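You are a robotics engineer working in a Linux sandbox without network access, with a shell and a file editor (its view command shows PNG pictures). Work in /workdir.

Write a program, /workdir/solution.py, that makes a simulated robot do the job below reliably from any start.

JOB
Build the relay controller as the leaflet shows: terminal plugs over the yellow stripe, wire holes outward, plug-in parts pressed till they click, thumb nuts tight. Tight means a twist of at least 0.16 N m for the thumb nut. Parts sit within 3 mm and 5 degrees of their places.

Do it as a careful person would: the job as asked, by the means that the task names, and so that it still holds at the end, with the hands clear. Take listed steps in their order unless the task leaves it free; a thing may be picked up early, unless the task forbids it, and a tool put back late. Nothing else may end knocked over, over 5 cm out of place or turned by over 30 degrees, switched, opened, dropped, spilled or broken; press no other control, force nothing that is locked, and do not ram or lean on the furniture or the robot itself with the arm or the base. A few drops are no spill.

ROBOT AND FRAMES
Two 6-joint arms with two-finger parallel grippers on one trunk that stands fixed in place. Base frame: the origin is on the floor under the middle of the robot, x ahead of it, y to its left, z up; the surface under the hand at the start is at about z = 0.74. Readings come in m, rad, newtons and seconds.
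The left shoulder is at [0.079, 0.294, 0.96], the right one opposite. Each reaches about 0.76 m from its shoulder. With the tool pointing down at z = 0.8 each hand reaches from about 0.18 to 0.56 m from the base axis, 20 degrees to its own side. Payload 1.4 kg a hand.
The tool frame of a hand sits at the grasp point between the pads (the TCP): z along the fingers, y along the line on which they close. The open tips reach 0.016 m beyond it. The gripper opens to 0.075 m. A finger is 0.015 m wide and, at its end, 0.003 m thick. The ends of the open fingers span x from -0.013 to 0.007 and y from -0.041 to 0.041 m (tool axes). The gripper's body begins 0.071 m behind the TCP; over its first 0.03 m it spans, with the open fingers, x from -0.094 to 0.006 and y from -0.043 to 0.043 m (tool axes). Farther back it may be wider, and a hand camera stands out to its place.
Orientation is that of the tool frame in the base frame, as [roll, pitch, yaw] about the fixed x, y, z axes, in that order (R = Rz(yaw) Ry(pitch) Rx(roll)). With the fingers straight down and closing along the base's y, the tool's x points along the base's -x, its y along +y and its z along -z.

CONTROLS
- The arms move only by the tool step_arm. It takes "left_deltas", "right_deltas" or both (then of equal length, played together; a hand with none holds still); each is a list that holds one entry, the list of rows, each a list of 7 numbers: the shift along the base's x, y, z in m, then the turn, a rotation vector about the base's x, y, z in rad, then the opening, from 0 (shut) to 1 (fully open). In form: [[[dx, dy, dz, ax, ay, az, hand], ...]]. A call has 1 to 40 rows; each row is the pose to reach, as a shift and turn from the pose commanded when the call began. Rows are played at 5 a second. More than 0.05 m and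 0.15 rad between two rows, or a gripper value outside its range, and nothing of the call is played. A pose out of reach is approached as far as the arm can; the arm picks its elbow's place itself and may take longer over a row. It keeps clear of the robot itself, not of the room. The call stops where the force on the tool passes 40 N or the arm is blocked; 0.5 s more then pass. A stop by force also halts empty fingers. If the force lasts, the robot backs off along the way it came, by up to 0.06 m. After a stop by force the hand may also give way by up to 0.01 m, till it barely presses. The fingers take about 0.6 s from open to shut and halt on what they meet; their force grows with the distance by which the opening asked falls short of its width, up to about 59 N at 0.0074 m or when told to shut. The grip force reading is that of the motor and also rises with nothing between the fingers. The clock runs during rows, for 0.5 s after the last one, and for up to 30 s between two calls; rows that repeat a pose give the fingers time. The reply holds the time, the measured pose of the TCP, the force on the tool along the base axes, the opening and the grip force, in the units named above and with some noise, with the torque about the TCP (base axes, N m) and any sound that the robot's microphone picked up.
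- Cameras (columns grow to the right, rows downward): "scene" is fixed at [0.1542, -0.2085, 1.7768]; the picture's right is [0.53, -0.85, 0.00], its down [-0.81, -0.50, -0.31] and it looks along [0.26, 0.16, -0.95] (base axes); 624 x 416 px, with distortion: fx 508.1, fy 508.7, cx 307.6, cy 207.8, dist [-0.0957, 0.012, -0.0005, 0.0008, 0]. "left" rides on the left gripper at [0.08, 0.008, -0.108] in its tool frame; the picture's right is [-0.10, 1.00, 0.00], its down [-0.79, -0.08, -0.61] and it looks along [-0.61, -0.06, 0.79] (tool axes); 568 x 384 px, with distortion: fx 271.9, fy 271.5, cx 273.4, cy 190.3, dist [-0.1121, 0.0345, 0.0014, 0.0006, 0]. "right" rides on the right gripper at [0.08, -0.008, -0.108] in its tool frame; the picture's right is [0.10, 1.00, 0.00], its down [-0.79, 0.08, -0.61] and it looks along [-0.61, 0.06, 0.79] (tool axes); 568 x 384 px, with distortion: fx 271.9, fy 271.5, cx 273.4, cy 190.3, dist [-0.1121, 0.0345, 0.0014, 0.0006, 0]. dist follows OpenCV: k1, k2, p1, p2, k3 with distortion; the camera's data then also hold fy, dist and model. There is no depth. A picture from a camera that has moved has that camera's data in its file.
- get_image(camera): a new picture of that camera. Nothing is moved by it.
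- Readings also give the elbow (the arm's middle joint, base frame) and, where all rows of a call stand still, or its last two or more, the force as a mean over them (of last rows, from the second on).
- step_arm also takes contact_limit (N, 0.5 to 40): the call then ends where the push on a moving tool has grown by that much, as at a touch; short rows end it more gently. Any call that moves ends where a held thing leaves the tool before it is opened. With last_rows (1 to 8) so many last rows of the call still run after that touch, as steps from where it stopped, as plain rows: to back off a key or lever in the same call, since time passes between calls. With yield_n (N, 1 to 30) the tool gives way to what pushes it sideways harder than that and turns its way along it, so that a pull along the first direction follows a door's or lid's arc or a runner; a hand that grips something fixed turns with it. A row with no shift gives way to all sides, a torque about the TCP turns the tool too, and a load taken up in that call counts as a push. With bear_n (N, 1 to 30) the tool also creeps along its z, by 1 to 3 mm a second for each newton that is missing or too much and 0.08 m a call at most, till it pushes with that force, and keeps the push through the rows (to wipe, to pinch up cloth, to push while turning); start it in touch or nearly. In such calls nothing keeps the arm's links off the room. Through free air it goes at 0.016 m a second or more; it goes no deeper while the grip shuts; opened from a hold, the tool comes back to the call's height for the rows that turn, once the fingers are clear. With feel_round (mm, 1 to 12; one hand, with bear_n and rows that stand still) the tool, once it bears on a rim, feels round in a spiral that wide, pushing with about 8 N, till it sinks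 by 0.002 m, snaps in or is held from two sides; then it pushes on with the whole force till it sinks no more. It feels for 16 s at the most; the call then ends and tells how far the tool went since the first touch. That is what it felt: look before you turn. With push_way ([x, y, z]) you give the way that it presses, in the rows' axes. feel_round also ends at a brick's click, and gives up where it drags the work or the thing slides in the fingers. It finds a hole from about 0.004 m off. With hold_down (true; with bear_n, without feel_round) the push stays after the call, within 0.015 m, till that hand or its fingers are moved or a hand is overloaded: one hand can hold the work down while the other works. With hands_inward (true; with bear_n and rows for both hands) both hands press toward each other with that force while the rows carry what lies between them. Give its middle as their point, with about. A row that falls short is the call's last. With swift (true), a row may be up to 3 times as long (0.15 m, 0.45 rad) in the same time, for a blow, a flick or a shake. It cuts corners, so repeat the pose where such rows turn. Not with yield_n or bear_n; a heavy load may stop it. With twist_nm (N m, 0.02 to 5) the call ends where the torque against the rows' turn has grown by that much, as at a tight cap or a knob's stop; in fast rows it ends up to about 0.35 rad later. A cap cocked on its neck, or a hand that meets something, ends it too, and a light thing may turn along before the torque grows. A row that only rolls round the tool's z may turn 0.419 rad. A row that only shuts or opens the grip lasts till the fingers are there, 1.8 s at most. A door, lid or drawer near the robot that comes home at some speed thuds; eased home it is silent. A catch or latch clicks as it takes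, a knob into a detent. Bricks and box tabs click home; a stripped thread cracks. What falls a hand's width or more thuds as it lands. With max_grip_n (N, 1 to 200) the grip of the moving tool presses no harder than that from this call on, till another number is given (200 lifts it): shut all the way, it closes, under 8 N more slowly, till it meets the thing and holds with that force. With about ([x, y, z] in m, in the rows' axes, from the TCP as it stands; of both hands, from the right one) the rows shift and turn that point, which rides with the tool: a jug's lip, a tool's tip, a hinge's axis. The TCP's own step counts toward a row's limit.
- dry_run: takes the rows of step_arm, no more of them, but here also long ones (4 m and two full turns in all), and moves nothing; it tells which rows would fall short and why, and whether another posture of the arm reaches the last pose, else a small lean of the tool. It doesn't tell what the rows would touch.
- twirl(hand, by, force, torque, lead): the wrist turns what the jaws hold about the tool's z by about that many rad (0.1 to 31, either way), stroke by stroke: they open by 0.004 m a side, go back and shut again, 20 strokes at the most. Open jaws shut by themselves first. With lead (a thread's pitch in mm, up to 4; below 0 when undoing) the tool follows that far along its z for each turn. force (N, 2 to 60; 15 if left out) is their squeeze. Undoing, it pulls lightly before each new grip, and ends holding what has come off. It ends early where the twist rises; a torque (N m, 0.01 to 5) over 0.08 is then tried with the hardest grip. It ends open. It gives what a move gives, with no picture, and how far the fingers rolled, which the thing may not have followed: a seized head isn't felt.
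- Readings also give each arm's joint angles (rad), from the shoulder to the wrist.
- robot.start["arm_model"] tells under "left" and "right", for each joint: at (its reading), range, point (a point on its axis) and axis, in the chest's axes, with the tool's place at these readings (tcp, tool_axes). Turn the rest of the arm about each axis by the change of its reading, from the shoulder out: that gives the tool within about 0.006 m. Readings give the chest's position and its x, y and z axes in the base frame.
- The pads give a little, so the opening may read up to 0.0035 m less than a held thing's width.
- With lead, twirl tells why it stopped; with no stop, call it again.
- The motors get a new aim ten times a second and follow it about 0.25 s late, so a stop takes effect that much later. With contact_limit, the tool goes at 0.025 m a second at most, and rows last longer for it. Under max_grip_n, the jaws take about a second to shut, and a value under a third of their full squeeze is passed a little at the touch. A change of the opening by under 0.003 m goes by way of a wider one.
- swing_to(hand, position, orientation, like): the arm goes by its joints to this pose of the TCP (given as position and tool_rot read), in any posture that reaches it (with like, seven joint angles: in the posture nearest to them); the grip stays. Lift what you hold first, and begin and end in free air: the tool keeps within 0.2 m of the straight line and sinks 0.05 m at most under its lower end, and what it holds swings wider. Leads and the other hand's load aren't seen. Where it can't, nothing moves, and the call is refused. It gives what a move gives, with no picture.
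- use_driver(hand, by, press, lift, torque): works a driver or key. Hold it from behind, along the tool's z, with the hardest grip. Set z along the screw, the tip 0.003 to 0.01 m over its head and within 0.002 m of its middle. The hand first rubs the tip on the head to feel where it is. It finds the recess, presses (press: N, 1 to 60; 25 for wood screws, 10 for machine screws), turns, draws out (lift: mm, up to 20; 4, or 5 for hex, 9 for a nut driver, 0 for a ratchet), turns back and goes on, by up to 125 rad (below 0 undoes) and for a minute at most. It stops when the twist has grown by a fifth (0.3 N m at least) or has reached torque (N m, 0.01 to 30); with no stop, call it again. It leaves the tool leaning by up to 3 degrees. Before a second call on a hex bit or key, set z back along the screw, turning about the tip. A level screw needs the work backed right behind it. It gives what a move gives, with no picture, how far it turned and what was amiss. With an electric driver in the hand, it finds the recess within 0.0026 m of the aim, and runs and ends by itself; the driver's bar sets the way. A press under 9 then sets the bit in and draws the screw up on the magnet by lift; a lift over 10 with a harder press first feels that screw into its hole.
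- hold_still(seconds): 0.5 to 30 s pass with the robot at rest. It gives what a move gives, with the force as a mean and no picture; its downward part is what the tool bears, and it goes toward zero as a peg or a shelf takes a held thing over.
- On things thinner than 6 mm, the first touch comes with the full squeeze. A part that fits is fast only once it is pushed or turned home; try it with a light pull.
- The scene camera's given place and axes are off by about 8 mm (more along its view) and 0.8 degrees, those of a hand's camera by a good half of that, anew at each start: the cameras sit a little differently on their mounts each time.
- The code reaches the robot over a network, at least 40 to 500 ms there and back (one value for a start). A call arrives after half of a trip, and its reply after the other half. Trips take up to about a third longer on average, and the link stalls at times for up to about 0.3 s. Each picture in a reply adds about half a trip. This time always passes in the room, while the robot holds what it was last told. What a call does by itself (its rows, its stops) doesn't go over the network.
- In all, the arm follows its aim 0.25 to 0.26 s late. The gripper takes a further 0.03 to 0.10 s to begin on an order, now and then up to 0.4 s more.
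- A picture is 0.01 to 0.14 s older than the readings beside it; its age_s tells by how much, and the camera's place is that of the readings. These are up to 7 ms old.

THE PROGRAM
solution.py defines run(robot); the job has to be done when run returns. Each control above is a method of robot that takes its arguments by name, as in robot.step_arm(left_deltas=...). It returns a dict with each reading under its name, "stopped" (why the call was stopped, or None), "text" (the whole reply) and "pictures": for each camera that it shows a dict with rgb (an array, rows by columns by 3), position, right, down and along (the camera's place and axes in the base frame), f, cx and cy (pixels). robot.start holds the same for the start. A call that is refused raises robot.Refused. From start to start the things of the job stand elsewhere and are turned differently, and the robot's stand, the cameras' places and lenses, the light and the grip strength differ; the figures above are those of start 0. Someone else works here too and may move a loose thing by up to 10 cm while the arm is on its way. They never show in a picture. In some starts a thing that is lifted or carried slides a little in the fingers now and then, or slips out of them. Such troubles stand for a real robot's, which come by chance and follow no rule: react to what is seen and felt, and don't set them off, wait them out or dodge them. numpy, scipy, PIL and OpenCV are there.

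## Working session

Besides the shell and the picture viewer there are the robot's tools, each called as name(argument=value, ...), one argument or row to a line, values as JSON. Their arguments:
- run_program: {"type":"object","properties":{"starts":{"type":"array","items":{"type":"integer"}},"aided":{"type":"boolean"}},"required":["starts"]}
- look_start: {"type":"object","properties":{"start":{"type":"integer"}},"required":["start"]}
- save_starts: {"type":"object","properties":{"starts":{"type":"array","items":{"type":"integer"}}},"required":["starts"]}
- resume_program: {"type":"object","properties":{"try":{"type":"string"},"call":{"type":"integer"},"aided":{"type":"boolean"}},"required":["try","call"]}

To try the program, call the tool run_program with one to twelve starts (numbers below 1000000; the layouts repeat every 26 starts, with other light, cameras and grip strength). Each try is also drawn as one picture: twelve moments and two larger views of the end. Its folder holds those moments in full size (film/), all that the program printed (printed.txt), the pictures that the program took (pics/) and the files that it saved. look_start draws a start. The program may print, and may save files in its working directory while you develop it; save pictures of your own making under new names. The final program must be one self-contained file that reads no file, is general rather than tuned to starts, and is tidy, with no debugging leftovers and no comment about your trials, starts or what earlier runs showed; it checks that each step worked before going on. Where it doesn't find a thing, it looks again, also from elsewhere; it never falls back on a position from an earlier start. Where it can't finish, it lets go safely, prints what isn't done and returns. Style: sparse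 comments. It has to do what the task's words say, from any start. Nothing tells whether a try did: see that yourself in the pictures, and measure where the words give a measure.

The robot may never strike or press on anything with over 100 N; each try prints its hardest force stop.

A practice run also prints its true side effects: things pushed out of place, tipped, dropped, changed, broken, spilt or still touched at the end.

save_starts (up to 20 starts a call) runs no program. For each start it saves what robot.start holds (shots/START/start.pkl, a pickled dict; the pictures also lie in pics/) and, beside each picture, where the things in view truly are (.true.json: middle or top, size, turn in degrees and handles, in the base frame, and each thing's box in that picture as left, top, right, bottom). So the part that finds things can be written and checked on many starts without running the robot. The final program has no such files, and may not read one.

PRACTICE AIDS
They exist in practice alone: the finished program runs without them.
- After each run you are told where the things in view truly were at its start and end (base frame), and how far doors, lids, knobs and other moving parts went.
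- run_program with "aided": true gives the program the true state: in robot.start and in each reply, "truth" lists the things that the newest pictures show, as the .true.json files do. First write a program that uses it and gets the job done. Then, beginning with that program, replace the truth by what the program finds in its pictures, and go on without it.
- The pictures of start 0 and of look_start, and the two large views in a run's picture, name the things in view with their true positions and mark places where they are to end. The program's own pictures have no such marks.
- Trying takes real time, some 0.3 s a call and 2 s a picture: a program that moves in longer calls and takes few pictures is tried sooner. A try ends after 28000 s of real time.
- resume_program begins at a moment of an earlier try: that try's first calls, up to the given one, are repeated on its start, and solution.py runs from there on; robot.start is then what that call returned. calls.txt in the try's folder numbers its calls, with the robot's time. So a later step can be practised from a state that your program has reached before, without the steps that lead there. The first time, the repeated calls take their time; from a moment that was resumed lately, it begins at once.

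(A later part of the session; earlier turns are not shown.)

```bash
cd /workdir && cat src/40_arm.py src/35_calib.py; cat dev/lib.py dev/log.py; ls runs/023_start1025 runs/023_start1027; ls runs/023_start1025/pics | wc -l; ls runs/023_start1027/pics | wc -l
```

```text
# ---------------------------------------------------------------- the arms

class Arm:
    """One arm with its camera. Poses are in the mat's frame, but for aim and reading, which are the motors' own."""

    FRICTION = np.array([5, 13, 10, 7, 7, 7]) * 1e-3
    # Balls round the hand, its camera and the line of sight, and the x and z of the trunk's upper front edge.
    BULK = np.array([(x, side * y, z, radius) for side in (1, -1) for x, y, z, radius in (
        (110, 5, -126, 23), (70, 0, -95, 22), (-89, 56, -60, 36),
        (4, 60, -58, 33), (-13, 35, -25, 49), (-32, 0, -184, 65))]) * MM
    TRUNK = np.array([0.132, 0.855])
    STIFFNESS = np.array([80, 80, 80, 10, 10, 10])
    SHAKE = np.array([-1.5, 1.55, -1.45, 1.3, -1.2, 1.05, -0.9, 0])

    def __init__(self, robot, hand, site):
        self.robot, self.hand, self.heard, self.stops = robot, hand, "", []
        self.take(robot.start)
        self.aim, self.adrift, self.setbacks = self.reading, False, []
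        self.opening, self.load, self.trim = FULL_OPENING, np.zeros((0, 3)), np.eye(4)
        self.calibration = Calibration(hand, site)
        picture = robot.start["pictures"][hand]
        self.camera = HandCamera(self.calibration, inv(self.reading) @ Shot(picture).T)
        self.camera.find_mount(picture)
        self.rest = inverse(hand, tool_pose([0.27, 0.47 * SIDE[hand], 0.98], 0.4 * SIDE[hand]))

    def take(self, reply):
        hand, side = self.hand, SIDE[self.hand]
        axes = Rotation.from_euler("xyz", reply[hand + "_tool_rot"]).as_matrix()
        self.reading = pose(axes, reply[hand + "_position"])
        a = reply[hand + "_joint angles"]
        angles = [-side * a[0], a[1], a[3] - np.pi / 2, a[4], side * (a[5] - np.pi / 2), -side * a[6]]
        self.q = (angles + inverse(hand, self.reading)) / 2
        self.width, self.twist = reply[hand + "_grip_width"], reply[hand + "_moment"][2]
        self.text, earlier = reply["text"].lower(), self.stops
        self.stops = re.findall(r"stops so far: ([1-9]\d*)", self.text)
        self.stopped = reply.get("stopped") or ("a stop between calls" if self.stops != earlier else None)
        self.heard += "".join(line for line in self.text.splitlines() if line.startswith("heard"))

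    @property
    def clicked(self):
        return "snap" in self.heard or "click" in self.heard

    @property
    def tool(self):
        return self.calibration.tool(self.q) @ self.trim

    @tool.setter
    def tool(self, T):
        self.trim = inv(self.calibration.tool(self.q)) @ T

    def joints(self, T):
        return feasible(self.calibration.joints(T @ inv(self.trim)))

    def above(self, T, height):
        return self.lifted(feasible(self.calibration.joints(T)), height)[-1]

    def room(self, q):
        """Roughly how far the hand stays from the trunk."""
        T = forward(self.hand, q)
        gaps = self.BULK[:, :3] @ np.swapaxes(T[..., :3:2, :3], -1, -2) + T[..., None, :3:2, 3] - self.TRUNK
        return (norm(np.maximum(gaps, 0)) - self.BULK[:, 3]).min(-1)

    def strain(self, T):
        """A cost for tool poses that grows near the arm's limits and poses that failed; infinite beyond reach."""
        q = self.calibration.joints(T)
        margin = np.minimum(joint_margin(q), 0.5 * (q[..., 2] - Q_LOW[2]))
        cost = np.maximum(np.interp(margin, (0.03, 0.12, 0.35, 1), (2, 0.6, 0.1, 0), np.inf),
                          np.interp(self.room(q), (-0.002, 0.007, 0.014, 0.05, 0.16), (7, 1.3, 0.6, 0.1, 0), np.inf))
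        for failed in self.setbacks:
            cost = cost + 2 * np.exp(-((T - failed) ** 2 / (0.2, 0.2, 0.2, 0.03 ** 2)).sum((-1, -2)))
        return cost

    def allows(self, path):
        """Asks the robot whether a path keeps clear of its own body."""
        path = path[np.unique(np.linspace(0, len(path) - 1, 36).astype(int))]
        rows = np.c_[offset_of(forward(self.hand, path), self.aim), np.full(len(path), self.opening / FULL_OPENING)]
        for before, row in zip(rows[:, 3:6], rows[1:, 3:6]):
            if norm(row - before) > np.pi:
                row -= 2 * np.pi * unit(row)
        try:
            return "fall short" not in self.robot.dry_run(**{self.hand + "_deltas": [rows.tolist()]})["text"]
        except self.robot.Refused:
            return False

    @staticmethod
    def arc(start, goal, bulge):
        share = np.linspace(0, 1, 2 + int((abs(goal - start).max() + bulge / 2) / 0.03))[:, None]
        return start + share * (goal - start) + bulge * np.sqrt(share * (1 - share)) * [0, 0.5, -0.7, 0.1, 0, 0]

    @staticmethod
    def row_lengths(starts, ends):
        steps = offset_of(ends, starts)
        return np.maximum(norm(steps[:, :3]) / 0.047, norm(steps[:, 3:]) / 0.142)

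    def call(self, name, **arguments):
        try:
            self.take(getattr(self.robot, name)(**arguments))
        except self.robot.Refused as refusal:
            raise Mishap(f"the robot refused: {refusal}") from None

    def play(self, aims, **options):
        """Plays aims for the joints as rows; False if the call was cut short."""
        poses = forward(self.hand, feasible(np.array(aims)))
        starts = np.concatenate([[self.aim], poses[:-1]])
        counts = 1 + (self.row_lengths(starts, poses) / (3.1 if options.get("swift") else 1.04)).astype(int)
        poses = np.array([blend(A, B, (k + 1) / n) for A, B, n in zip(starts, poses, counts) for k in range(n)])
        for some in np.array_split(poses, 1 + (len(poses) - 1) // 40):
            rows = np.c_[offset_of(some, self.aim), np.full(len(some), self.opening / FULL_OPENING)]
            self.call("step_arm", **{self.hand + "_deltas": [rows.tolist()]}, **options)
            if self.stopped or "out of reach" in self.text or "robot's body" in self.text:
                trace("CUT", self.stopped, self.text[-200:].replace(chr(10), ' '))
                self.aim, self.adrift = self.reading, True
                return False
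            self.aim = some[-1]
        return True

    def paced(self, path, speed):
        """Aims along a path that start and end gently, and lead by as much as friction holds the joints back."""
        poses = forward(self.hand, path)
        steps = np.maximum(self.row_lengths(poses[:-1], poses[1:]), abs(np.diff(path[:, 2])) / 0.16)
        way = np.r_[0, np.cumsum(steps + 1e-9)]
        for n in itertools.count(1):
            paces = np.minimum(speed, 0.4 * np.minimum(np.arange(n, 0, -1), np.arange(n) + 1))
            if paces.sum() >= way[-1]:
                break
        stations = np.cumsum(paces) * way[-1] / paces.sum()
        aims, lead = np.column_stack([np.interp(stations, way, a) for a in path.T]), 0
        for k, step in enumerate(np.diff(aims, axis=0, prepend=path[:1])):
            lead = np.clip(lead + 4 * step, -self.FRICTION, self.FRICTION)
            aims[k] += 0.85 * lead
        return aims

    def follow(self, path, speed=1.0, **options):
        return self.play(self.paced(path, speed), **options)

    def lifted(self, q, height):
        """A path straight up, or back from the shoulder where the arm is stretched."""
        n = 1 + int(height / 0.015)
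        path = [q]
        for _ in range(n):
            T = forward(self.hand, path[-1])
            up = inverse(self.hand, raised(T, height / n))
            if joint_margin(up) < min(0.03, joint_margin(q)):
                up = path[-1] - np.eye(6)[1] * height / n / norm((T[:3, 3] - shoulder(self.hand))[:2])
            path.append(up)

    def route(self, start, goal, terrain, bulge):
        probes = np.vstack([gripper_probes(max(self.width, self.opening)), self.load])
        ends = self.calibration.tool(np.array([start, goal]))[:, 2, 3]
        for height in np.arange(ends.min(), 0.3 + ends.max(), 0.012):
            up, down = (self.lifted(q, max(height - z, 0)) for q, z in zip((start, goal), ends))
            across = self.arc(up[-1], down[-1], bulge)
            if terrain.clearance(self.calibration.tool(across), probes, 0.014).min() > 0.02:
                break
        return np.vstack([up, across, down[::-1]])

    def travel(self, goal, terrain, opening=None):
        """Goes to these joint angles over everything that is in the way."""
        if self.adrift:
            self.regain(terrain)
        if opening not in (None, self.opening):
            self.rise(terrain, opening, 0.008)
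            self.opening = opening
        self.trim = np.eye(4)
        for bulge in (0, 0.5, 1.0):
            path = self.route(self.q, goal, terrain, bulge)
            if self.allows(path):
                break
        else:
            if self.room(goal) < self.room(self.q):
                raise Mishap(f"the trunk is in the {self.hand} arm's way")
        if not self.follow(path):
            raise Mishap(f"the {self.hand} arm was held up: {self.stopped or 'out of reach'}")

    def rise(self, terrain, opening, margin):
        """Lifts the hand till the fingers are this far above everything, also at another opening."""
        probes = np.vstack([*map(gripper_probes, np.linspace(self.width, opening, 3)), self.load])
        low = margin - terrain.clearance(self.tool, probes, 0.01)
        if low > 0:
            self.follow(self.lifted(self.q, low + 0.008), 0.6)

    def regain(self, terrain):
        """Rises to free air and sets the aim anew, since a stop leaves it unknown."""
        self.rise(terrain, self.width, 0.02)
        if self.room(self.q) < 0.02:
            self.glide(shift(0.012, 0, 0) @ self.tool)
        q = np.clip(self.q, Q_LOW + 0.04, Q_HIGH - 0.04)
        T, side = forward(self.hand, q), SIDE[self.hand]
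        like = [-side * q[0], q[1], 0, q[2] + np.pi / 2, q[3], side * q[4] + np.pi / 2, -side * q[5]]
        self.call("swing_to", hand=self.hand, position=T[:3, 3].tolist(), like=[float(a) for a in like],
                  orientation=Rotation.from_matrix(T[:3, :3]).as_euler("xyz").tolist())
        self.aim, self.adrift = T, False

    def line(self, T):
        start = self.tool
        return np.vstack([self.q, self.joints(np.array([blend(start, T, k / 8) for k in range(1, 9)]))])

    def glide(self, T, speed=0.15):
        return self.follow(self.line(T), speed)

    def settle(self, T):
        """Goes to a pose close by, in free air, and shakes the friction out of the joints."""
        path = self.line(T)
        return self.play(np.vstack([self.paced(path, 0.3), path[-1] + self.SHAKE[:, None] * self.FRICTION]))

    def bearing(self, q, force, point):
        """How far the aims have to lead the joints for such a force at this point."""
        J = lever(point - self.calibration.tool(q)[:3, 3]) @ self.calibration.joint_slopes(q)
        return force @ J[:3] / self.STIFFNESS

    def push(self, newtons, point):
        """Presses straight down on what the hand touches, rocking it a little, and eases off again."""
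        down = np.array([0.3, 0.6, 0.85, 1, 1, 1, 1, 1, 0.6, 0.25, 0.08])
        rock = np.zeros((len(down), 2))
        rock[3:7] = (0.1, 0), (-0.1, 0), (0, 0.1), (0, -0.1)
        return self.play(self.q + self.bearing(self.q, newtons * np.c_[rock, -down], point))

    def grip(self, opening, **options):
        self.opening = min(opening, FULL_OPENING)
        return self.play([self.q] * (4 if opening == 0 else 2), **options)

    def pinch(self, newtons):
        """Shuts the fingers gently till they come to rest, and then with this force."""
        for _ in range(4):
            before = self.width
            self.grip(0, max_grip_n=6)
            if before - self.width < 0.002:
                break
        self.grip(0, max_grip_n=newtons)

    def picture(self):
        """A picture taken once the arm has come to rest."""
        for _ in range(5):
            picture, before = self.robot.get_image(camera=self.hand)["pictures"][self.hand], self.reading
            self.reading = Shot(picture).T @ inv(self.camera.nominal)
            self.q = inverse(self.hand, self.reading)
            if norm(self.reading[:3, 3] - before[:3, 3]) < 0.0025:
                break
        return picture


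# ---------------------------------------------------------------- calibration

def match_mat(shot, guess, reach, turns):
    """The mat's pose, near the guess, that best explains the blue in a picture, and how well it does."""
    cell = 0.005
    xs, ys = np.arange(-0.15, 0.26, cell), np.arange(-0.44, 0.44, cell)
    X, Y = np.meshgrid(xs, ys, indexing="ij")
    pattern = np.where((X > -0.094) & (X < 0.204) & (abs(Y) < 0.388) & ((abs(X) > 0.075) | (abs(Y) > 0.106)), 1, -1)
    n = round(reach / cell)
    X, Y = np.meshgrid(*(a[0] + cell * np.arange(-n, len(a) + n) for a in (xs, ys)), indexing="ij")
    best = (-np.inf, guess)
    for angle in turns:
        T = guess @ turn(2, angle)
        uv = shot.project(apply(T, np.stack([X, Y, 0 * X], -1)))
        hsv = to_hsv(shot.colours(uv))
        evidence = (likeness(hsv, "mat") - 0.5 * likeness(hsv, "pale")) * shot.shows(uv)
        score = cv2.matchTemplate(np.float32(evidence), np.float32(pattern), cv2.TM_CCORR) / pattern.size
        i, j = np.unravel_index(score.argmax(), score.shape)
        if score[i, j] > best[0]:
            best = (score[i, j], T @ shift((i - n) * cell, (j - n) * cell, 0))
    return best[1], best[0]


def find_site(pictures):
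    """The mat's pose in the base frame, from the first camera that shows it well."""
    for camera in ("scene", *HANDS):
        shot = Shot(pictures[camera])
        shot.balance()
        site, score = match_mat(shot, shift(0.38, 0, 0.74 - TABLE_Z), 0.25, np.arange(-10, 11, 2) * DEG)
        if score > 0.2:
            return site
    raise Mishap("no camera shows the mat")


def gravity_torques(hand, q):
    frames = joint_frames(hand, q)
    places = [f[..., :3, 3] for f in frames]
    weights = [(1, 14.4, (places[1] + places[2]) / 2), (2, 9.6, (places[2] + places[3]) / 2),
               (3, 4.6, (places[3] + places[4]) / 2 + 0.03 * frames[3][..., :3, 2]),
               (5, 10.8, places[5] + 0.064 * frames[5][..., :3, 0])]
    torques = np.zeros(np.shape(q))
    for j in range(1, 5):
        arm = sum(w * (p - places[j]) for k, w, p in weights if k >= j)
        axis = frames[j][..., :3, JOINT_AXES[j]]
        torques[..., j] = arm[..., 0] * axis[..., 1] - arm[..., 1] * axis[..., 0]
    return torques


class Calibration:
    """Where the tool truly is, in the mat's frame, for given motor angles; learnt from the hand's pictures.

    The unknowns are the errors of the arm's foot and of its tool, the joints' offsets and their sag."""

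    PRIOR = np.r_[np.zeros(18), 0, 0.001, 0, 0.008, 0.008, 0]
    DOUBT = np.r_[0.02, 0.02, 0.006, 0.015, 0.015, 0.03, [0.002] * 3, [0.006] * 3, [0.03] * 6,
                  1e-6, 0.002, 0.003, 0.006, 0.006, 1e-6]
    PLAY = np.array([2.2, 1.2, 1.2, 1.5, 1.5, 1.5]) * 1e-3

    def __init__(self, hand, site):
        self.hand, self.site = hand, site
        self.x, self.doubt = self.PRIOR.copy(), np.diag(self.DOUBT ** 2)
        self.records = []

    def foot(self, x):
        at = pose(p=shoulder(self.hand))
        return inv(self.site) @ at @ nudge(x[:6]) @ inv(at)

    def bend(self, x, torques):
        return x[12:18] + x[18:] * torques + 0.0015 * np.tanh(torques / 0.05)

    def tool(self, q, x=None, torques=None):
        x = self.x if x is None else x
        torques = gravity_torques(self.hand, q) if torques is None else torques
        return self.foot(x) @ forward(self.hand, q + self.bend(x, torques)) @ nudge(x[6:12])

    def joints(self, T):
        q = inverse(self.hand, inv(self.foot(self.x)) @ T @ inv(nudge(self.x[6:12])))
        return q - self.bend(self.x, gravity_torques(self.hand, q))

    def slopes(self, q):
        torques = gravity_torques(self.hand, q)
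        T = self.tool(q, self.x, torques)
        moves = [offset_of(self.tool(q, self.x + step, torques), T) for step in 1e-6 * np.eye(24)]
        return T, np.stack(moves, -1) / 1e-6

    def joint_slopes(self, q):
        return offset_of(self.tool(q + 1e-6 * np.eye(6)), self.tool(q)).T / 1e-6

    def scatter(self, q):
        J = self.joint_slopes(q) * self.PLAY
        return J @ J.T + spread(0.0002, 0.0005)

    def doubt_at(self, q):
        J = self.slopes(q)[1]
        return J @ self.doubt @ J.T + self.scatter(q)

    def learn(self, q, T, info):
        """Takes in a measured tool pose, unless a posture like it is on record."""
        if any(abs(q - known).max() < 0.12 for known, _, _ in self.records):
            return
        weight = np.linalg.solve(np.eye(6) + info @ self.scatter(q), info)
        self.records = self.records[-79:] + [(q, T, weight)]
        qs, poses, weights = map(np.array, zip(*self.records))
        prior = np.diag(self.DOUBT ** -2.0)
        for _ in range(3 if len(qs) < 6 else 1):
            predicted, J = self.slopes(qs)
            miss = offset_of(predicted, poses)
            strain = np.einsum("ni,nij,nj->n", miss, weights, miss) * (len(qs) >= 6)
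            JW = np.einsum("nip,nij,n->pnj", J, weights, 1 / (1 + strain / 40)).reshape(24, -1)
            self.doubt = np.linalg.inv(JW @ J.reshape(-1, 24) + prior)
            self.x = self.x - self.doubt @ (JW @ miss.ravel() + prior @ (self.x - self.PRIOR))


def lever(arm):
    """Maps a shift and turn about one point to the same about a point this far from it."""
    A = np.eye(6)
    A[:3, 3:] = np.cross(np.eye(3), arm).T
    return A


class HandCamera:
    def __init__(self, calibration, mount):
        self.calibration, self.nominal, self.mount = calibration, mount, mount
        self.gain = np.full(3, 1 / 255, np.float32)

    def find_mount(self, picture):
        """Finds how the camera sits on the hand from a picture of the open fingers."""
        shot = Shot(picture)
        shot.balance()
        fingers = [(Fingers(FULL_OPENING), np.eye(4))]
        starts = [self.nominal @ nudge(np.r_[step, 0, 0, 0]) for step in 0.005 * np.r_[[0 * EX], np.eye(3), -np.eye(3)]]
        fits = [fit_camera(shot_at(shot, start), fingers, (24, 12, 6, 3), spread(0.006, 0.004)) for start in starts]
        rough = pose(self.nominal[:3, :3], max(fits, key=lambda fit: fit[2])[0][:3, 3])
        self.mount = fit_camera(shot_at(shot, rough), fingers, (5, 3, 2, 1.5), spread(0.01, 0.008))[0]

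    def locate(self, picture, q, width, scenery, others, trim=np.eye(4)):
        """The picture as a Shot whose pose is fitted to the scenery in it, if enough of that shows."""
        calibration, shot = self.calibration, Shot(picture)
        tool = calibration.tool(q)
        shot.T = tool @ self.mount
        shot.blocked = gripper_mask(shot, self.mount, width)
        if not shot.balance(MAT_POINTS):
            shot.gain = self.gain
        self.gain = shot.gain
        to_camera = lever(shot.eye - tool[:3, 3])
        doubt = to_camera @ calibration.doubt_at(q) @ to_camera.T
        blur = shot.focal[0] * np.sqrt(np.trace(doubt[:3, :3]) / 0.2 ** 2 + np.trace(doubt[3:, 3:]))
        reaches = [r for r in (30, 18, 10, 6) if r < 2.2 * blur] + [4, 2]
        if not calibration.records:
            shot.T = inv(match_mat(shot, np.eye(4), 0.08, np.arange(-8, 9, 2) * DEG)[0]) @ shot.T
        camera, info, shot.share = fit_camera(shot, scenery, reaches, 2 * doubt, others, 1.3 * reaches[0])
        shot.sure = shot.share > 0.35
        if shot.sure:
            shot.T = camera
            calibration.learn(q, camera @ inv(self.mount), to_camera.T @ info @ to_camera)
        else:
            shot.T = tool @ trim @ self.mount
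        shot.tool = shot.T @ inv(self.mount)
        return shot
import glob
for _f in sorted(glob.glob('/workdir/src/*.py')): exec(compile(open(_f).read(),_f,'exec'))
_s=open('/workdir/dev/fix.py').read().split('\n',1)[1]; exec(_s)
def replay(run):
    L=load(run); st=L[0][2]
    sc=Shot(dict(st['pictures']['scene'],rgb=cv2.imread(f'{run}/pics/000_scene.png')[:,:,::-1].copy())); sc.balance()
    site,score=match_mat(sc,shift(.38,0,.748),0.25,np.arange(-10,11,2)*DEG)
    cams={h:HandCamera(Calibration(h,site),inv(rd(st,h))@Shot(dict(st['pictures'][h],rgb=sc.raw)).T) for h in HANDS}
    for h in HANDS: cams[h].find_mount([dict(st['pictures'][h],rgb=cv2.imread(f'{run}/pics/000_{h}.png')[:,:,::-1].copy())])
    for h in HANDS: cams[h].locate(dict(st['pictures'][h],rgb=cv2.imread(f'{run}/pics/000_{h}.png')[:,:,::-1].copy()),jq(st,h),.075,[(FIXTURE,np.eye(4))],[])
    S=[]; thing=None
    for n,kw,r in L:
        if n=='note':
            if kw=='thing': thing=r
        elif 'left_position' in r: last=r
        elif n=='get_image' and kw['camera']!='scene':
            h=kw['camera']; q=(jq(last,h)+inverse(h,rd(last,h)))/2; pred=cams[h].calibration.tool(q)
            s=cams[h].locate(dict(r['pictures'][h],rgb=rgb(run,r)),q,last[h+'_grip_width'],[(FIXTURE,np.eye(4))],[]); s.thing=thing; s.hand=h; s.file=r['file']; thing=None; s.innov=offset_of(s.tool,pred); S.append(s)
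    return site,cams,S
TRUE_SITE={0: (0.347, -0.005), 1: (0.397, -0.005), 2: (0.347, 0.045), 3: (0.397, -0.005), 4: (0.397, -0.005), 5: (0.397, -0.055), 6: (0.347, 0.045), 7: (0.347, -0.155), 8: (0.397, -0.005), 9: (0.347, -0.055), 10: (0.397, -0.055), 11: (0.347, 0.045), 12: (0.397, -0.105), 13: (0.347, -0.055), 14: (0.347, 0.045), 15: (0.347, -0.155), 16: (0.447, -0.055), 17: (0.347, -0.105), 18: (0.397, -0.055), 19: (0.397, -0.005), 20: (0.397, -0.055), 21: (0.397, -0.155), 22: (0.397, -0.005), 23: (0.347, -0.105), 24: (0.347, -0.105), 25: (0.397, -0.005)}
def truth_pose(st,t):
    c=np.array(t['centre'])-[*TRUE_SITE[st],.748]
    return pose(p=c)@turn(2,(t['yaw']+90)*DEG)@shift(0,0,-t['size'][2]/2)
def rect(s,T,xs,ys,z,sc=5,grid=10):
    X,Y=np.meshgrid(np.arange(xs,-xs,-1/sc),np.arange(ys,-ys,-1/sc),indexing='ij')
    im=np.clip(s.colours(s.project(apply(T,np.stack([X,Y,0*X+z],-1)*MM)))*255,0,255).astype(np.uint8)[:,:,::-1].copy()
    if grid:
        for x in range(-(xs//grid)*grid,xs+1,grid):
            for y in range(-(ys//grid)*grid,ys+1,grid): cv2.circle(im,(int((ys-y)*sc),int((xs-x)*sc)),2 if x%50==0 and y%50==0 else 1,(0,0,255) if x and y else (0,255,255),-1)
    return im
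KINDS={k.name:k for k in (BOARD,COVER,*SMALL_KINDS)}
def trace(*a): pass
def mmdeg(o): return np.r_[o[:3]*1e3,o[3:]/DEG]
np.set_printoptions(precision=2,suppress=True,linewidth=200)
def fmt(a): return '<%.1f %.1f %.1f | %.1f %.1f %.1f>' % (*a[:3, 3] * 1e3, *Rotation.from_matrix(a[:3, :3]).as_euler('xyz', degrees=True))
class Run:
    def __init__(s,name):
        s.dir=sorted(glob.glob(f'/workdir/runs/{name}'))[-1]; s.L=load(s.dir); s.N={int(r['file'].split('_')[0]):r for n,kw,r in s.L if n=='note' and kw=='shot'}
    def shot(s,k):
        r=s.N[k]; T=r['T']
        x=Shot(dict(rgb=cv2.imread(f"{s.dir}/pics/{r['file']}")[:,:,::-1].copy(),f=r['focal'][0],fy=r['focal'][1],cx=r['centre'][0],cy=r['centre'][1],dist=r['dist'],right=T[:3,0],down=T[:3,1],along=T[:3,2],position=T[:3,3]))
        x.gain=r['gain']; x.tool=r['tool']; x.share=r['share']; x.blocked=gripper_mask(x,r['mount'],r['width']); x.r=r
        x.things=[(KINDS[n].shape,T) for n,T,f in r['parts']]; return x
def zoom(s,p,items=(),r=40,sc=4):
    return crop(draw(s,items,sc),s.project(np.array(p))+.5,r,sc)
def moves(d):
    """yields hand, kw, aim joints per row, q before, q after, reply, whether the aim is exactly known"""
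    L=[x for x in load(d) if x[0]!='note']; aim={h:rd(L[0][2],h) for h in HANDS}; ok={h:True for h in HANDS}; last=L[0][2]; Q=lambda r,h:(jq(r,h)+inverse(h,rd(r,h)))/2
    for i,(n,kw,r) in enumerate(L):
        if n=='swing_to': aim[kw['hand']]=pose(Rotation.from_euler('xyz',kw['orientation']).as_matrix(),kw['position']); ok[kw['hand']]=True
        if n=='twirl': aim[kw['hand']]=rd(r,kw['hand']); ok[kw['hand']]=False
        if n=='step_arm':
            for h in HANDS:
                if h+'_deltas' in kw:
                    P=np.array([moved_by(aim[h],np.array(x[:6])) for x in kw[h+'_deltas'][0]]); aim[h]=P[-1]
                    if r.get('stopped') or 'bear_n' in kw or 'out of reach' in r['text'] or "robot's body" in r['text']: aim[h]=rd(r,h); ok[h]=False
                    yield i,h,kw,inverse(h,P),Q(last,h),Q(r,h),r,ok[h]
        if 'left_position' in r: last=r
import re
def extra(r): return ' / '.join(x for x in r['text'].split('\n') if not re.match(r'(time|left_|right_|chest|stops so|left joints|right joints)',x))


# ---- development logger
import pickle as _pk, time as _tm, os as _os, traceback as _tb
_LOG = [None]


def _fmt(a):
    if isinstance(a, np.ndarray) and a.shape == (4, 4):
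        return '<%.1f %.1f %.1f | %.1f %.1f %.1f>' % (*a[:3, 3] * 1e3, *Rotation.from_matrix(a[:3, :3]).as_euler('xyz', degrees=True))
    if isinstance(a, np.ndarray): return '[' + ' '.join('%.1f' % x for x in a.ravel()) + ']'
    return '%.3f' % a if isinstance(a, (float, np.floating)) else str(a)


def trace(*a):
    r = _LOG[0]
    with open('trace.txt', 'a') as f:
        f.write('%4d %6.1f %s ' % (r.n, r.time, (r.pic or '').split('_')[0]) + ' '.join(_fmt(x) for x in a) + '\n')


def mmdeg(o):
    return np.r_[o[:3] * 1e3, o[3:] / DEG]


class _Log:
    def __init__(self, robot):
        self._r = robot; self.start = robot.start; self.Refused = robot.Refused
        self._f = open('log.pkl', 'wb'); self._dump('start', {}, robot.start); self.n = 0; self.last = robot.start; self.t0 = _tm.time(); self.wall = 0
        self.pic = None; self.time = 0

    def _dump(self, name, kw, r):
        r = dict(r); r['pictures'] = {c: {k: v for k, v in p.items() if k != 'rgb'} for c, p in r.get('pictures', {}).items()}
        if name == 'get_image':
            fs = sorted((f for f in _os.listdir('pics') if f.endswith(kw['camera'] + '.png')), key=lambda f: int(f.split('_')[0]))
            self.pic = r['file'] = fs[-1] if fs else None
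        _pk.dump((name, kw, r), self._f); self._f.flush()

    def note(self, tag, data):
        _pk.dump(('note', tag, data), self._f); self._f.flush()

    def __getattr__(self, name):
        fn = getattr(self._r, name)

        def call(**kw):
            if self.n > 1500 or _tm.time() - self.t0 > 5400: raise RuntimeError('cutoff')
            t = _tm.time(); r = fn(**kw); self.wall += _tm.time() - t; self.n += 1; self.last = r; self.time = r.get('time', self.time)
            self._dump(name, kw, r)
            return r
        return call


_look = Bench.look


def _look2(self, arm, held=()):
    s = _look(self, arm, held)
    _LOG[0].note('shot', dict(file=_LOG[0].pic, hand=arm.hand, T=s.T, tool=s.tool, gain=s.gain, share=s.share, focal=s.focal, centre=s.centre, dist=s.dist,
                              mount=arm.camera.mount, width=arm.width, q=arm.q, trim=arm.trim, held=[T for _, T in held], leaflet=self.leaflets[0][1],
                              parts=[(p.kind.name, p.T, p.fitted) for p in self.parts]))
    return s


Bench.look = _look2
_run = run


def run(robot):
    import warnings; warnings.filterwarnings('ignore', message='Gimbal')
    r = _LOG[0] = _Log(robot)
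    try:
        _run(r)
    except Exception:
        trace(_tb.format_exc()); print(_tb.format_exc()[-60:])
    finally:
        print('wall %.0f calls %.0f cpu %.0f' % (_tm.time() - r.t0, r.wall, _tm.process_time()))
runs/023_start1025:
calls.txt
film
film.png
pics
printed.txt
solution.py

runs/023_start1027:
calls.txt
film
film.png
pics
printed.txt
solution.py
818
442
```

```bash
cd /workdir && cat t32.py t55.py; cat runs/023_start1027/printed.txt; ls runs/023_start1027/pics | grep png | sort -n | tr '\n' ' ' | head -c 4000; echo; head -30 runs/023_start1027/calls.txt; cat runs/023_start1027/pics/$(ls runs/023_start1027/pics | grep json | sort -n | sed -n 100p)
```

```text
import cv2,sys,glob,numpy as np
d=sys.argv[1]; ims=[]
for k in sys.argv[2].split(','):
    f=glob.glob(f'runs/{d}/pics/{int(k):03d}_*.png')[0]; im=cv2.imread(f)
    if len(sys.argv)>3:
        x0,y0,x1,y1=map(int,sys.argv[3].split(',')); im=im[y0:y1,x0:x1]
    s=850/im.shape[1]; im=cv2.resize(im,None,fx=s,fy=s,interpolation=cv2.INTER_CUBIC); im=np.uint8(255*(im/255)**.75)
    cv2.putText(im,k,(5,20),0,.7,(0,255,255),2); ims.append(im)
if len(ims)%2 and len(ims)>1: ims.append(0*ims[0])
cv2.imwrite('v/a.png',np.vstack([np.hstack(ims[i:i+2]) for i in range(0,len(ims),2)]))
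import cv2,glob,sys,json,numpy as np,os
exec(open('t54.py').read().split('\n')[1])
def proj(j,P):
    R=np.array([j['right'],j['down'],j['along']]); l=(P-j['position'])@R.T
    xy=l[:,:2]/np.maximum(l[:,2:],1e-3); r2=np.minimum((xy**2).sum(1,keepdims=True),4)
    return xy*(1+r2*(j['dist'][0]+r2*j['dist'][1]))*j['f']+[j['cx'],j['cy']]
rows=[]
for d in sorted(glob.glob('runs/'+sys.argv[1]))[int(sys.argv[2]):int(sys.argv[3])]:
    s=int(d.split('start')[1]); x,y=SITE[s%26]
    P=np.array([[x+a*.0525,y+b*.08,.815] for a in(1,-1) for b in (1,-1)])
    fs=sorted(glob.glob(d+'/pics/*.json'),key=lambda f:int(os.path.basename(f).split('_')[0]))
    fs=[f for f in fs if 'true' not in f]
    def score(f):
        uv=proj(json.load(open(f)),P); return np.minimum(np.minimum(uv,[568,270]-uv).min(1),25).clip(-60).sum()
    tiles=[cv2.resize(cv2.imread(sorted(glob.glob(d+'/film/11_*'))[0]),(614,384))]
    for f in (max(fs[-45:-12],key=score),max(fs[-3:],key=score)):
        im=cv2.imread(f[:-4]+'png'); im=np.uint8(255*(im/255)**.75); cv2.putText(im,os.path.basename(f)[:-5],(5,20),0,.6,(0,255,255),2); tiles.append(im)
    cv2.putText(tiles[0],str(s),(5,22),0,.8,(0,255,255),2); rows.append(np.hstack(tiles))
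cv2.imwrite(sys.argv[4],np.vstack(rows))
Not done: 1 x orange plug, 1 x green plug, 1 x processor module, 4 x long spacer, 1 x cover, 4 x thumb nut (last trouble: the fingers can't get at the orange plug)
000_left.png 000_right.png 000_scene.png 009_left.png 013_left.png 017_left.png 021_left.png 024_left.png 028_left.png 031_left.png 038_right.png 042_right.png 045_right.png 049_right.png 052_right.png 056_right.png 060_right.png 063_right.png 066_right.png 070_right.png 074_right.png 077_right.png 079_right.png 087_right.png 091_right.png 093_right.png 099_right.png 109_right.png 112_right.png 116_right.png 118_right.png 124_right.png 127_right.png 130_right.png 135_right.png 145_right.png 148_right.png 151_right.png 153_right.png 159_right.png 162_right.png 165_right.png 170_right.png 179_right.png 182_right.png 186_right.png 188_right.png 194_right.png 197_right.png 199_right.png 205_right.png 213_right.png 217_right.png 223_left.png 225_left.png 231_left.png 234_left.png 236_left.png 241_left.png 244_left.png 248_left.png 251_left.png 255_left.png 258_left.png 261_left.png 263_left.png 269_left.png 272_left.png 274_left.png 283_left.png 286_left.png 290_left.png 293_left.png 296_left.png 298_left.png 303_left.png 307_left.png 309_left.png 318_left.png 321_left.png 324_left.png 326_left.png 330_left.png 334_left.png 336_left.png 344_left.png 347_left.png 351_left.png 354_left.png 357_left.png 358_left.png 360_left.png 372_left.png 375_left.png 378_left.png 384_right.png 387_right.png 394_left.png 397_left.png 399_left.png 409_left.png 413_left.png 416_left.png 422_right.png 425_right.png 428_right.png 432_right.png 433_right.png 439_left.png 442_left.png 445_left.png 448_left.png 451_left.png 454_left.png 458_left.png 461_left.png 467_right.png 470_right.png 473_right.png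 480_left.png 483_left.png 486_left.png 489_left.png 492_left.png 495_left.png 498_left.png 501_left.png 502_left.png 505_left.png 509_left.png 512_left.png 515_left.png 518_left.png 521_left.png 524_left.png 527_left.png 530_left.png 533_left.png 537_left.png 540_left.png 543_left.png 547_left.png 550_left.png 553_left.png 559_right.png 562_right.png 566_right.png 572_left.png 575_left.png 578_left.png 581_left.png 587_right.png 590_right.png 594_right.png 600_left.png 603_left.png 606_left.png 609_left.png 612_left.png 615_left.png 618_left.png 621_left.png 624_left.png 631_right.png 634_right.png 637_right.png 640_right.png 646_left.png 649_left.png 652_left.png 655_left.png 659_left.png 662_left.png 665_left.png 668_left.png 674_right.png 677_right.png 680_right.png 683_right.png 689_left.png 693_left.png 696_left.png 699_left.png 702_left.png 703_left.png 706_left.png 709_left.png 713_left.png 716_left.png 719_left.png 722_left.png 725_left.png 729_left.png 733_left.png 736_left.png 739_left.png 742_left.png 745_left.png 748_left.png 751_left.png 754_left.png 757_left.png 760_left.png 763_left.png 766_left.png 769_left.png 773_left.png 776_left.png 779_left.png 782_left.png 785_left.png 788_left.png 791_left.png 794_left.png 800_right.png 803_right.png 809_left.png 813_left.png 816_left.png 819_left.png 825_right.png 
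1 1.1 s dry_run
2 3.9 s step_arm
3 4.3 s dry_run
4 6.8 s step_arm
5 8.5 s swing_to
6 8.7 s dry_run
7 11.4 s step_arm
8 11.6 s get_image
9 12.0 s dry_run
10 14.7 s step_arm
11 14.9 s get_image
12 15.3 s dry_run
13 18.2 s step_arm
14 18.4 s get_image
15 18.8 s dry_run
16 23.9 s step_arm
17 24.1 s get_image
18 24.5 s dry_run
19 26.6 s step_arm
20 26.9 s get_image
21 27.2 s dry_run
22 29.3 s step_arm
23 29.5 s get_image
24 29.9 s dry_run
25 32.2 s step_arm
26 32.5 s get_image
27 32.8 s dry_run
28 36.8 s step_arm
29 37.7 s swing_to
30 37.9 s dry_run
{"position": [0.4429, 0.1503, 0.7917], "right": [0.3989, 0.7978, 0.452], "down": [-0.0912, -0.4559, 0.8853], "along": [0.9125, -0.3945, -0.1091], "f": 271.9, "cx": 273.4, "cy": 190.3, "fy": 271.5, "dist": [-0.1121, 0.0345, 0.0014, 0.0006, 0], "model": "radial", "age_s": 0.081}
```

View /workdir/runs/023_start1027/film.png

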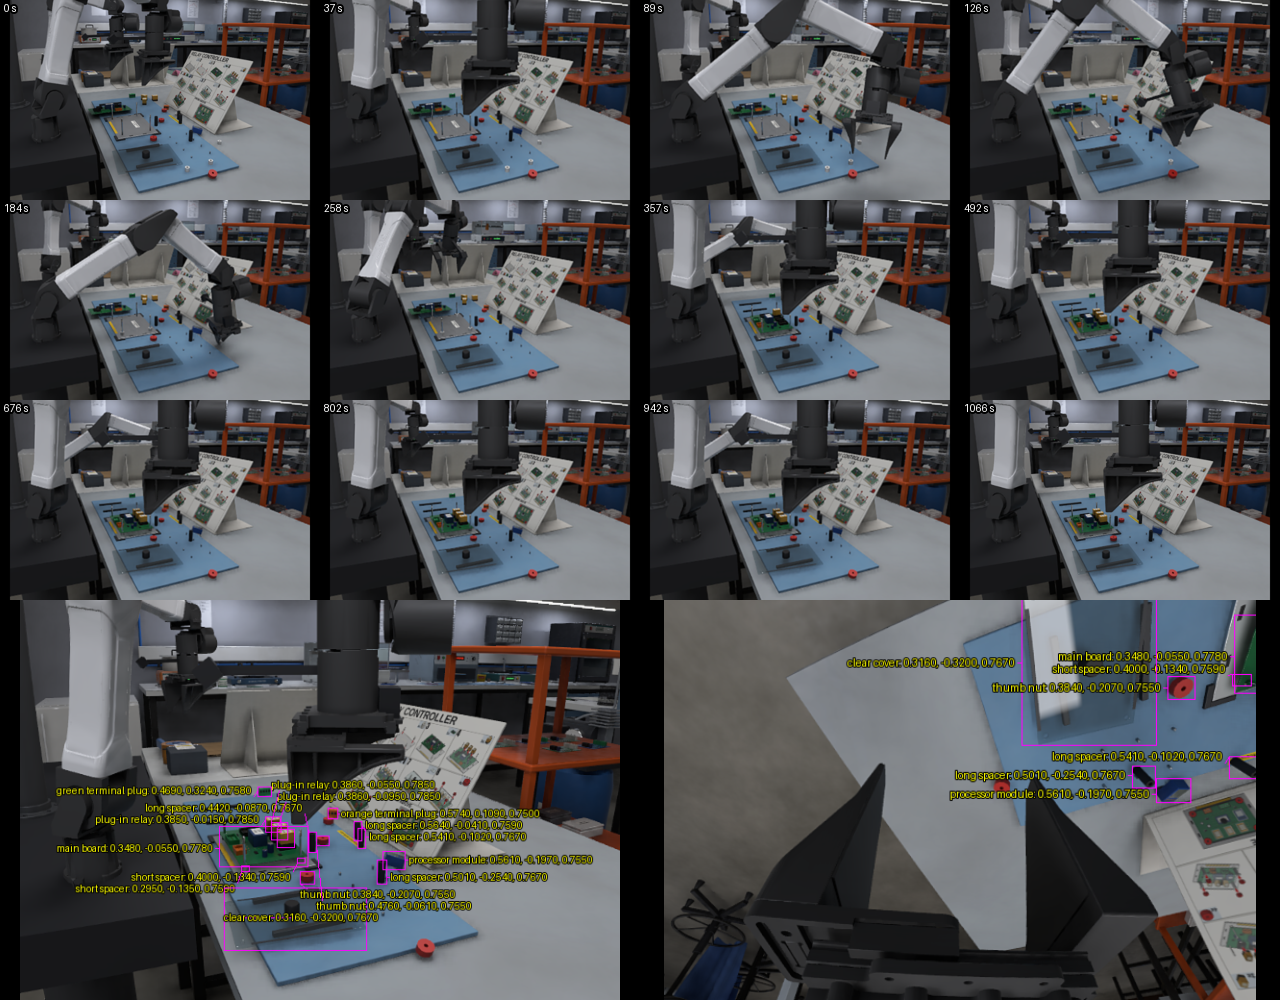

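View /workdir/runs/023_start1025/film.png

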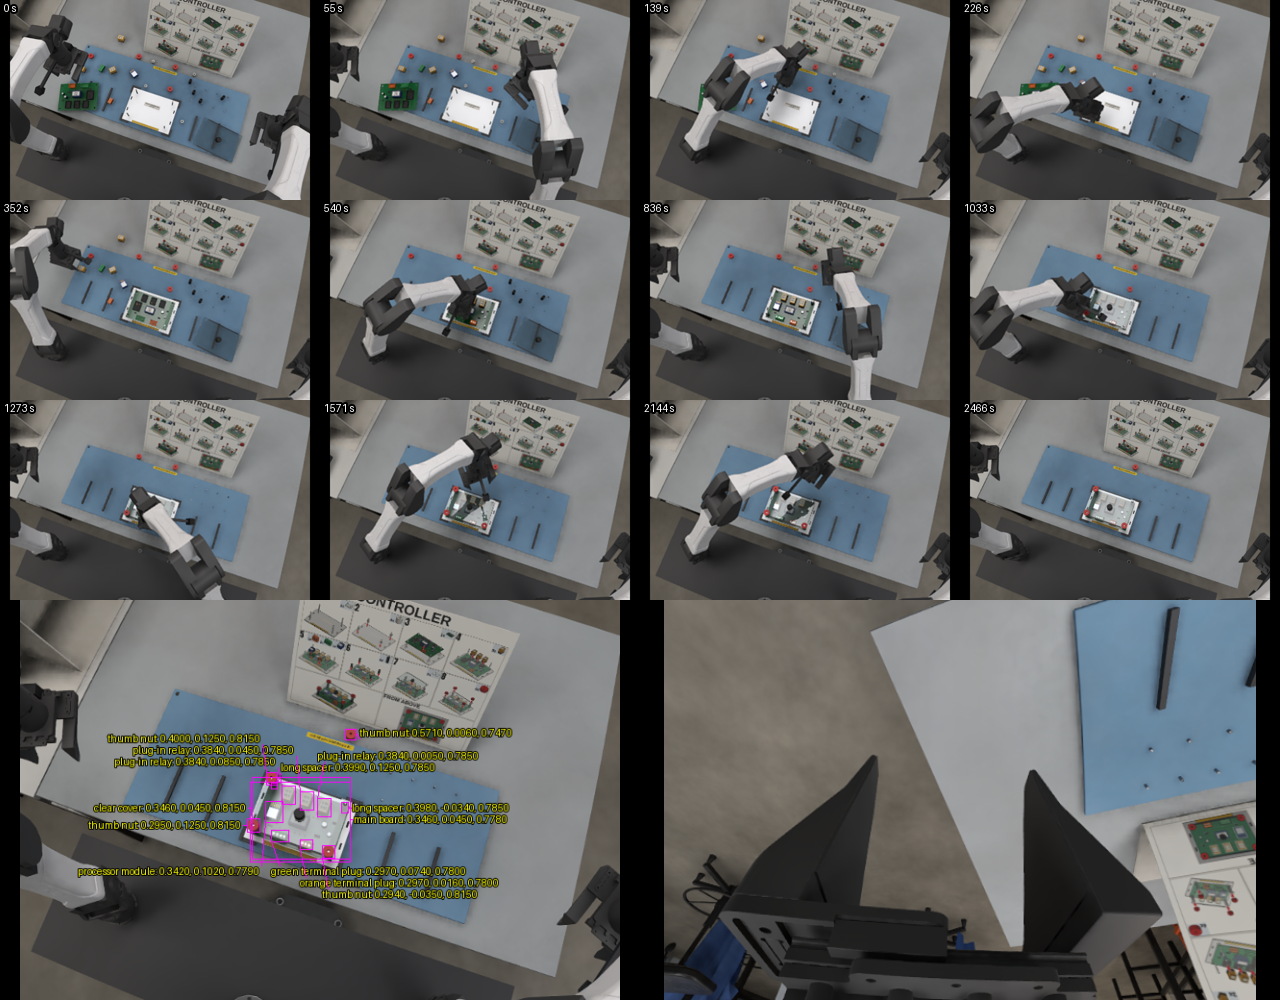

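```bash
cd /workdir && python3 t32.py 023_start1027 372,375,378,384,387,394,397,399 && cp v/a.png v/b.png; ls runs/023_start1025/pics | grep png | sort -n | tr '\n' ' ' | tail -c 2600; sed -n 335,385p runs/023_start1027/calls.txt | tr '\n' ';'
```

```text
left.png 1010_left.png 1014_left.png 1017_left.png 1023_right.png 1026_right.png 1029_right.png 1032_right.png 1036_right.png 1042_left.png 1045_left.png 1049_left.png 1052_left.png 1055_left.png 1059_left.png 1062_left.png 1065_left.png 1071_right.png 1074_right.png 1077_right.png 1081_right.png 1084_right.png 1090_left.png 1093_left.png 1096_left.png 1099_left.png 1103_left.png 1107_left.png 1110_left.png 1116_right.png 1119_right.png 1122_right.png 1126_right.png 1132_left.png 1135_left.png 1138_left.png 1141_left.png 1144_left.png 1148_left.png 1154_right.png 1157_right.png 1160_right.png 1163_right.png 1166_right.png 1171_right.png 1177_left.png 1180_left.png 1183_left.png 1186_left.png 1189_left.png 1193_left.png 1196_left.png 1199_left.png 1205_right.png 1208_right.png 1211_right.png 1215_right.png 1221_left.png 1224_left.png 1227_left.png 1230_left.png 1234_left.png 1238_left.png 1241_left.png 1244_left.png 1250_right.png 1253_right.png 1256_right.png 1260_right.png 1266_left.png 1269_left.png 1272_left.png 1275_left.png 1278_left.png 1282_left.png 1285_left.png 1288_left.png 1294_right.png 1297_right.png 1300_right.png 1305_right.png 1311_left.png 1314_left.png 1317_left.png 1320_left.png 1323_left.png 1327_left.png 1330_left.png 1333_left.png 1339_right.png 1342_right.png 1345_right.png 1349_right.png 1352_right.png 1358_left.png 1361_left.png 1364_left.png 1367_left.png 1372_left.png 1375_left.png 1378_left.png 1384_right.png 1387_right.png 1390_right.png 1394_right.png 1400_left.png 1403_left.png 1406_left.png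 1409_left.png 1412_left.png 1416_left.png 1419_left.png 1425_right.png 1428_right.png 1431_right.png 1434_right.png 1438_right.png 1444_left.png 1448_left.png 1451_left.png 1454_left.png 1457_left.png 1461_left.png 1464_left.png 1467_left.png 1473_right.png 1476_right.png 1479_right.png 1483_right.png 1489_left.png 1492_left.png 1495_left.png 1498_left.png 1501_left.png 1505_left.png 1508_left.png 1511_left.png 1517_right.png 1520_right.png 1523_right.png 1528_right.png 1531_right.png 1537_left.png 1540_left.png 1543_left.png 1546_left.png 1550_left.png 1553_left.png 1556_left.png 1562_right.png 1565_right.png 1568_right.png 1572_right.png 1575_right.png 1578_right.png 1584_left.png 1587_left.png 1590_left.png 1594_left.png 1597_left.png 1603_right.png 1606_right.png 1609_right.png 1613_right.png 1617_right.png 1623_left.png 1626_left.png 1629_left.png 1630_left.png 1633_left.png 1636_left.png 1640_left.png 1643_left.png 1649_right.png 1652_right.png 1655_right.png 1658_right.png 1662_right.png 1668_left.png 1671_left.png 1674_left.png 335 471.1 s dry_run;336 476.4 s step_arm;337 476.6 s get_image;338 476.9 s dry_run;339 480.0 s step_arm;340 481.0 s swing_to;341 481.2 s dry_run;342 484.9 s step_arm;343 485.1 s get_image;344 486.1 s dry_run;345 487.6 s step_arm;346 487.8 s get_image;347 488.1 s dry_run;348 491.6 s step_arm;349 492.6 s swing_to;350 492.8 s dry_run;351 497.1 s step_arm;352 497.3 s get_image;353 497.9 s dry_run;354 501.9 s step_arm;355 502.1 s get_image;356 503.7 s step_arm;357 503.9 s get_image;358 505.6 s step_arm;359 507.1 s step_arm;360 508.6 s step_arm;361 510.1 s step_arm;362 511.4 s step_arm;363 512.6 s step_arm;364 513.5 s swing_to;365 513.7 s dry_run;366 515.8 s step_arm;367 516.0 s get_image;368 516.4 s dry_run;369 518.7 s step_arm;370 518.9 s get_image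;371 519.2 s dry_run;372 522.7 s step_arm;373 523.0 s get_image;374 523.3 s dry_run;375 526.6 s step_arm;376 527.5 s swing_to;377 527.7 s dry_run;378 531.4 s step_arm;379 531.6 s get_image;380 532.6 s dry_run;381 536.1 s step_arm;382 536.4 s get_image;383 536.7 s dry_run;384 543.2 s step_arm;385 543.4 s get_image;
```

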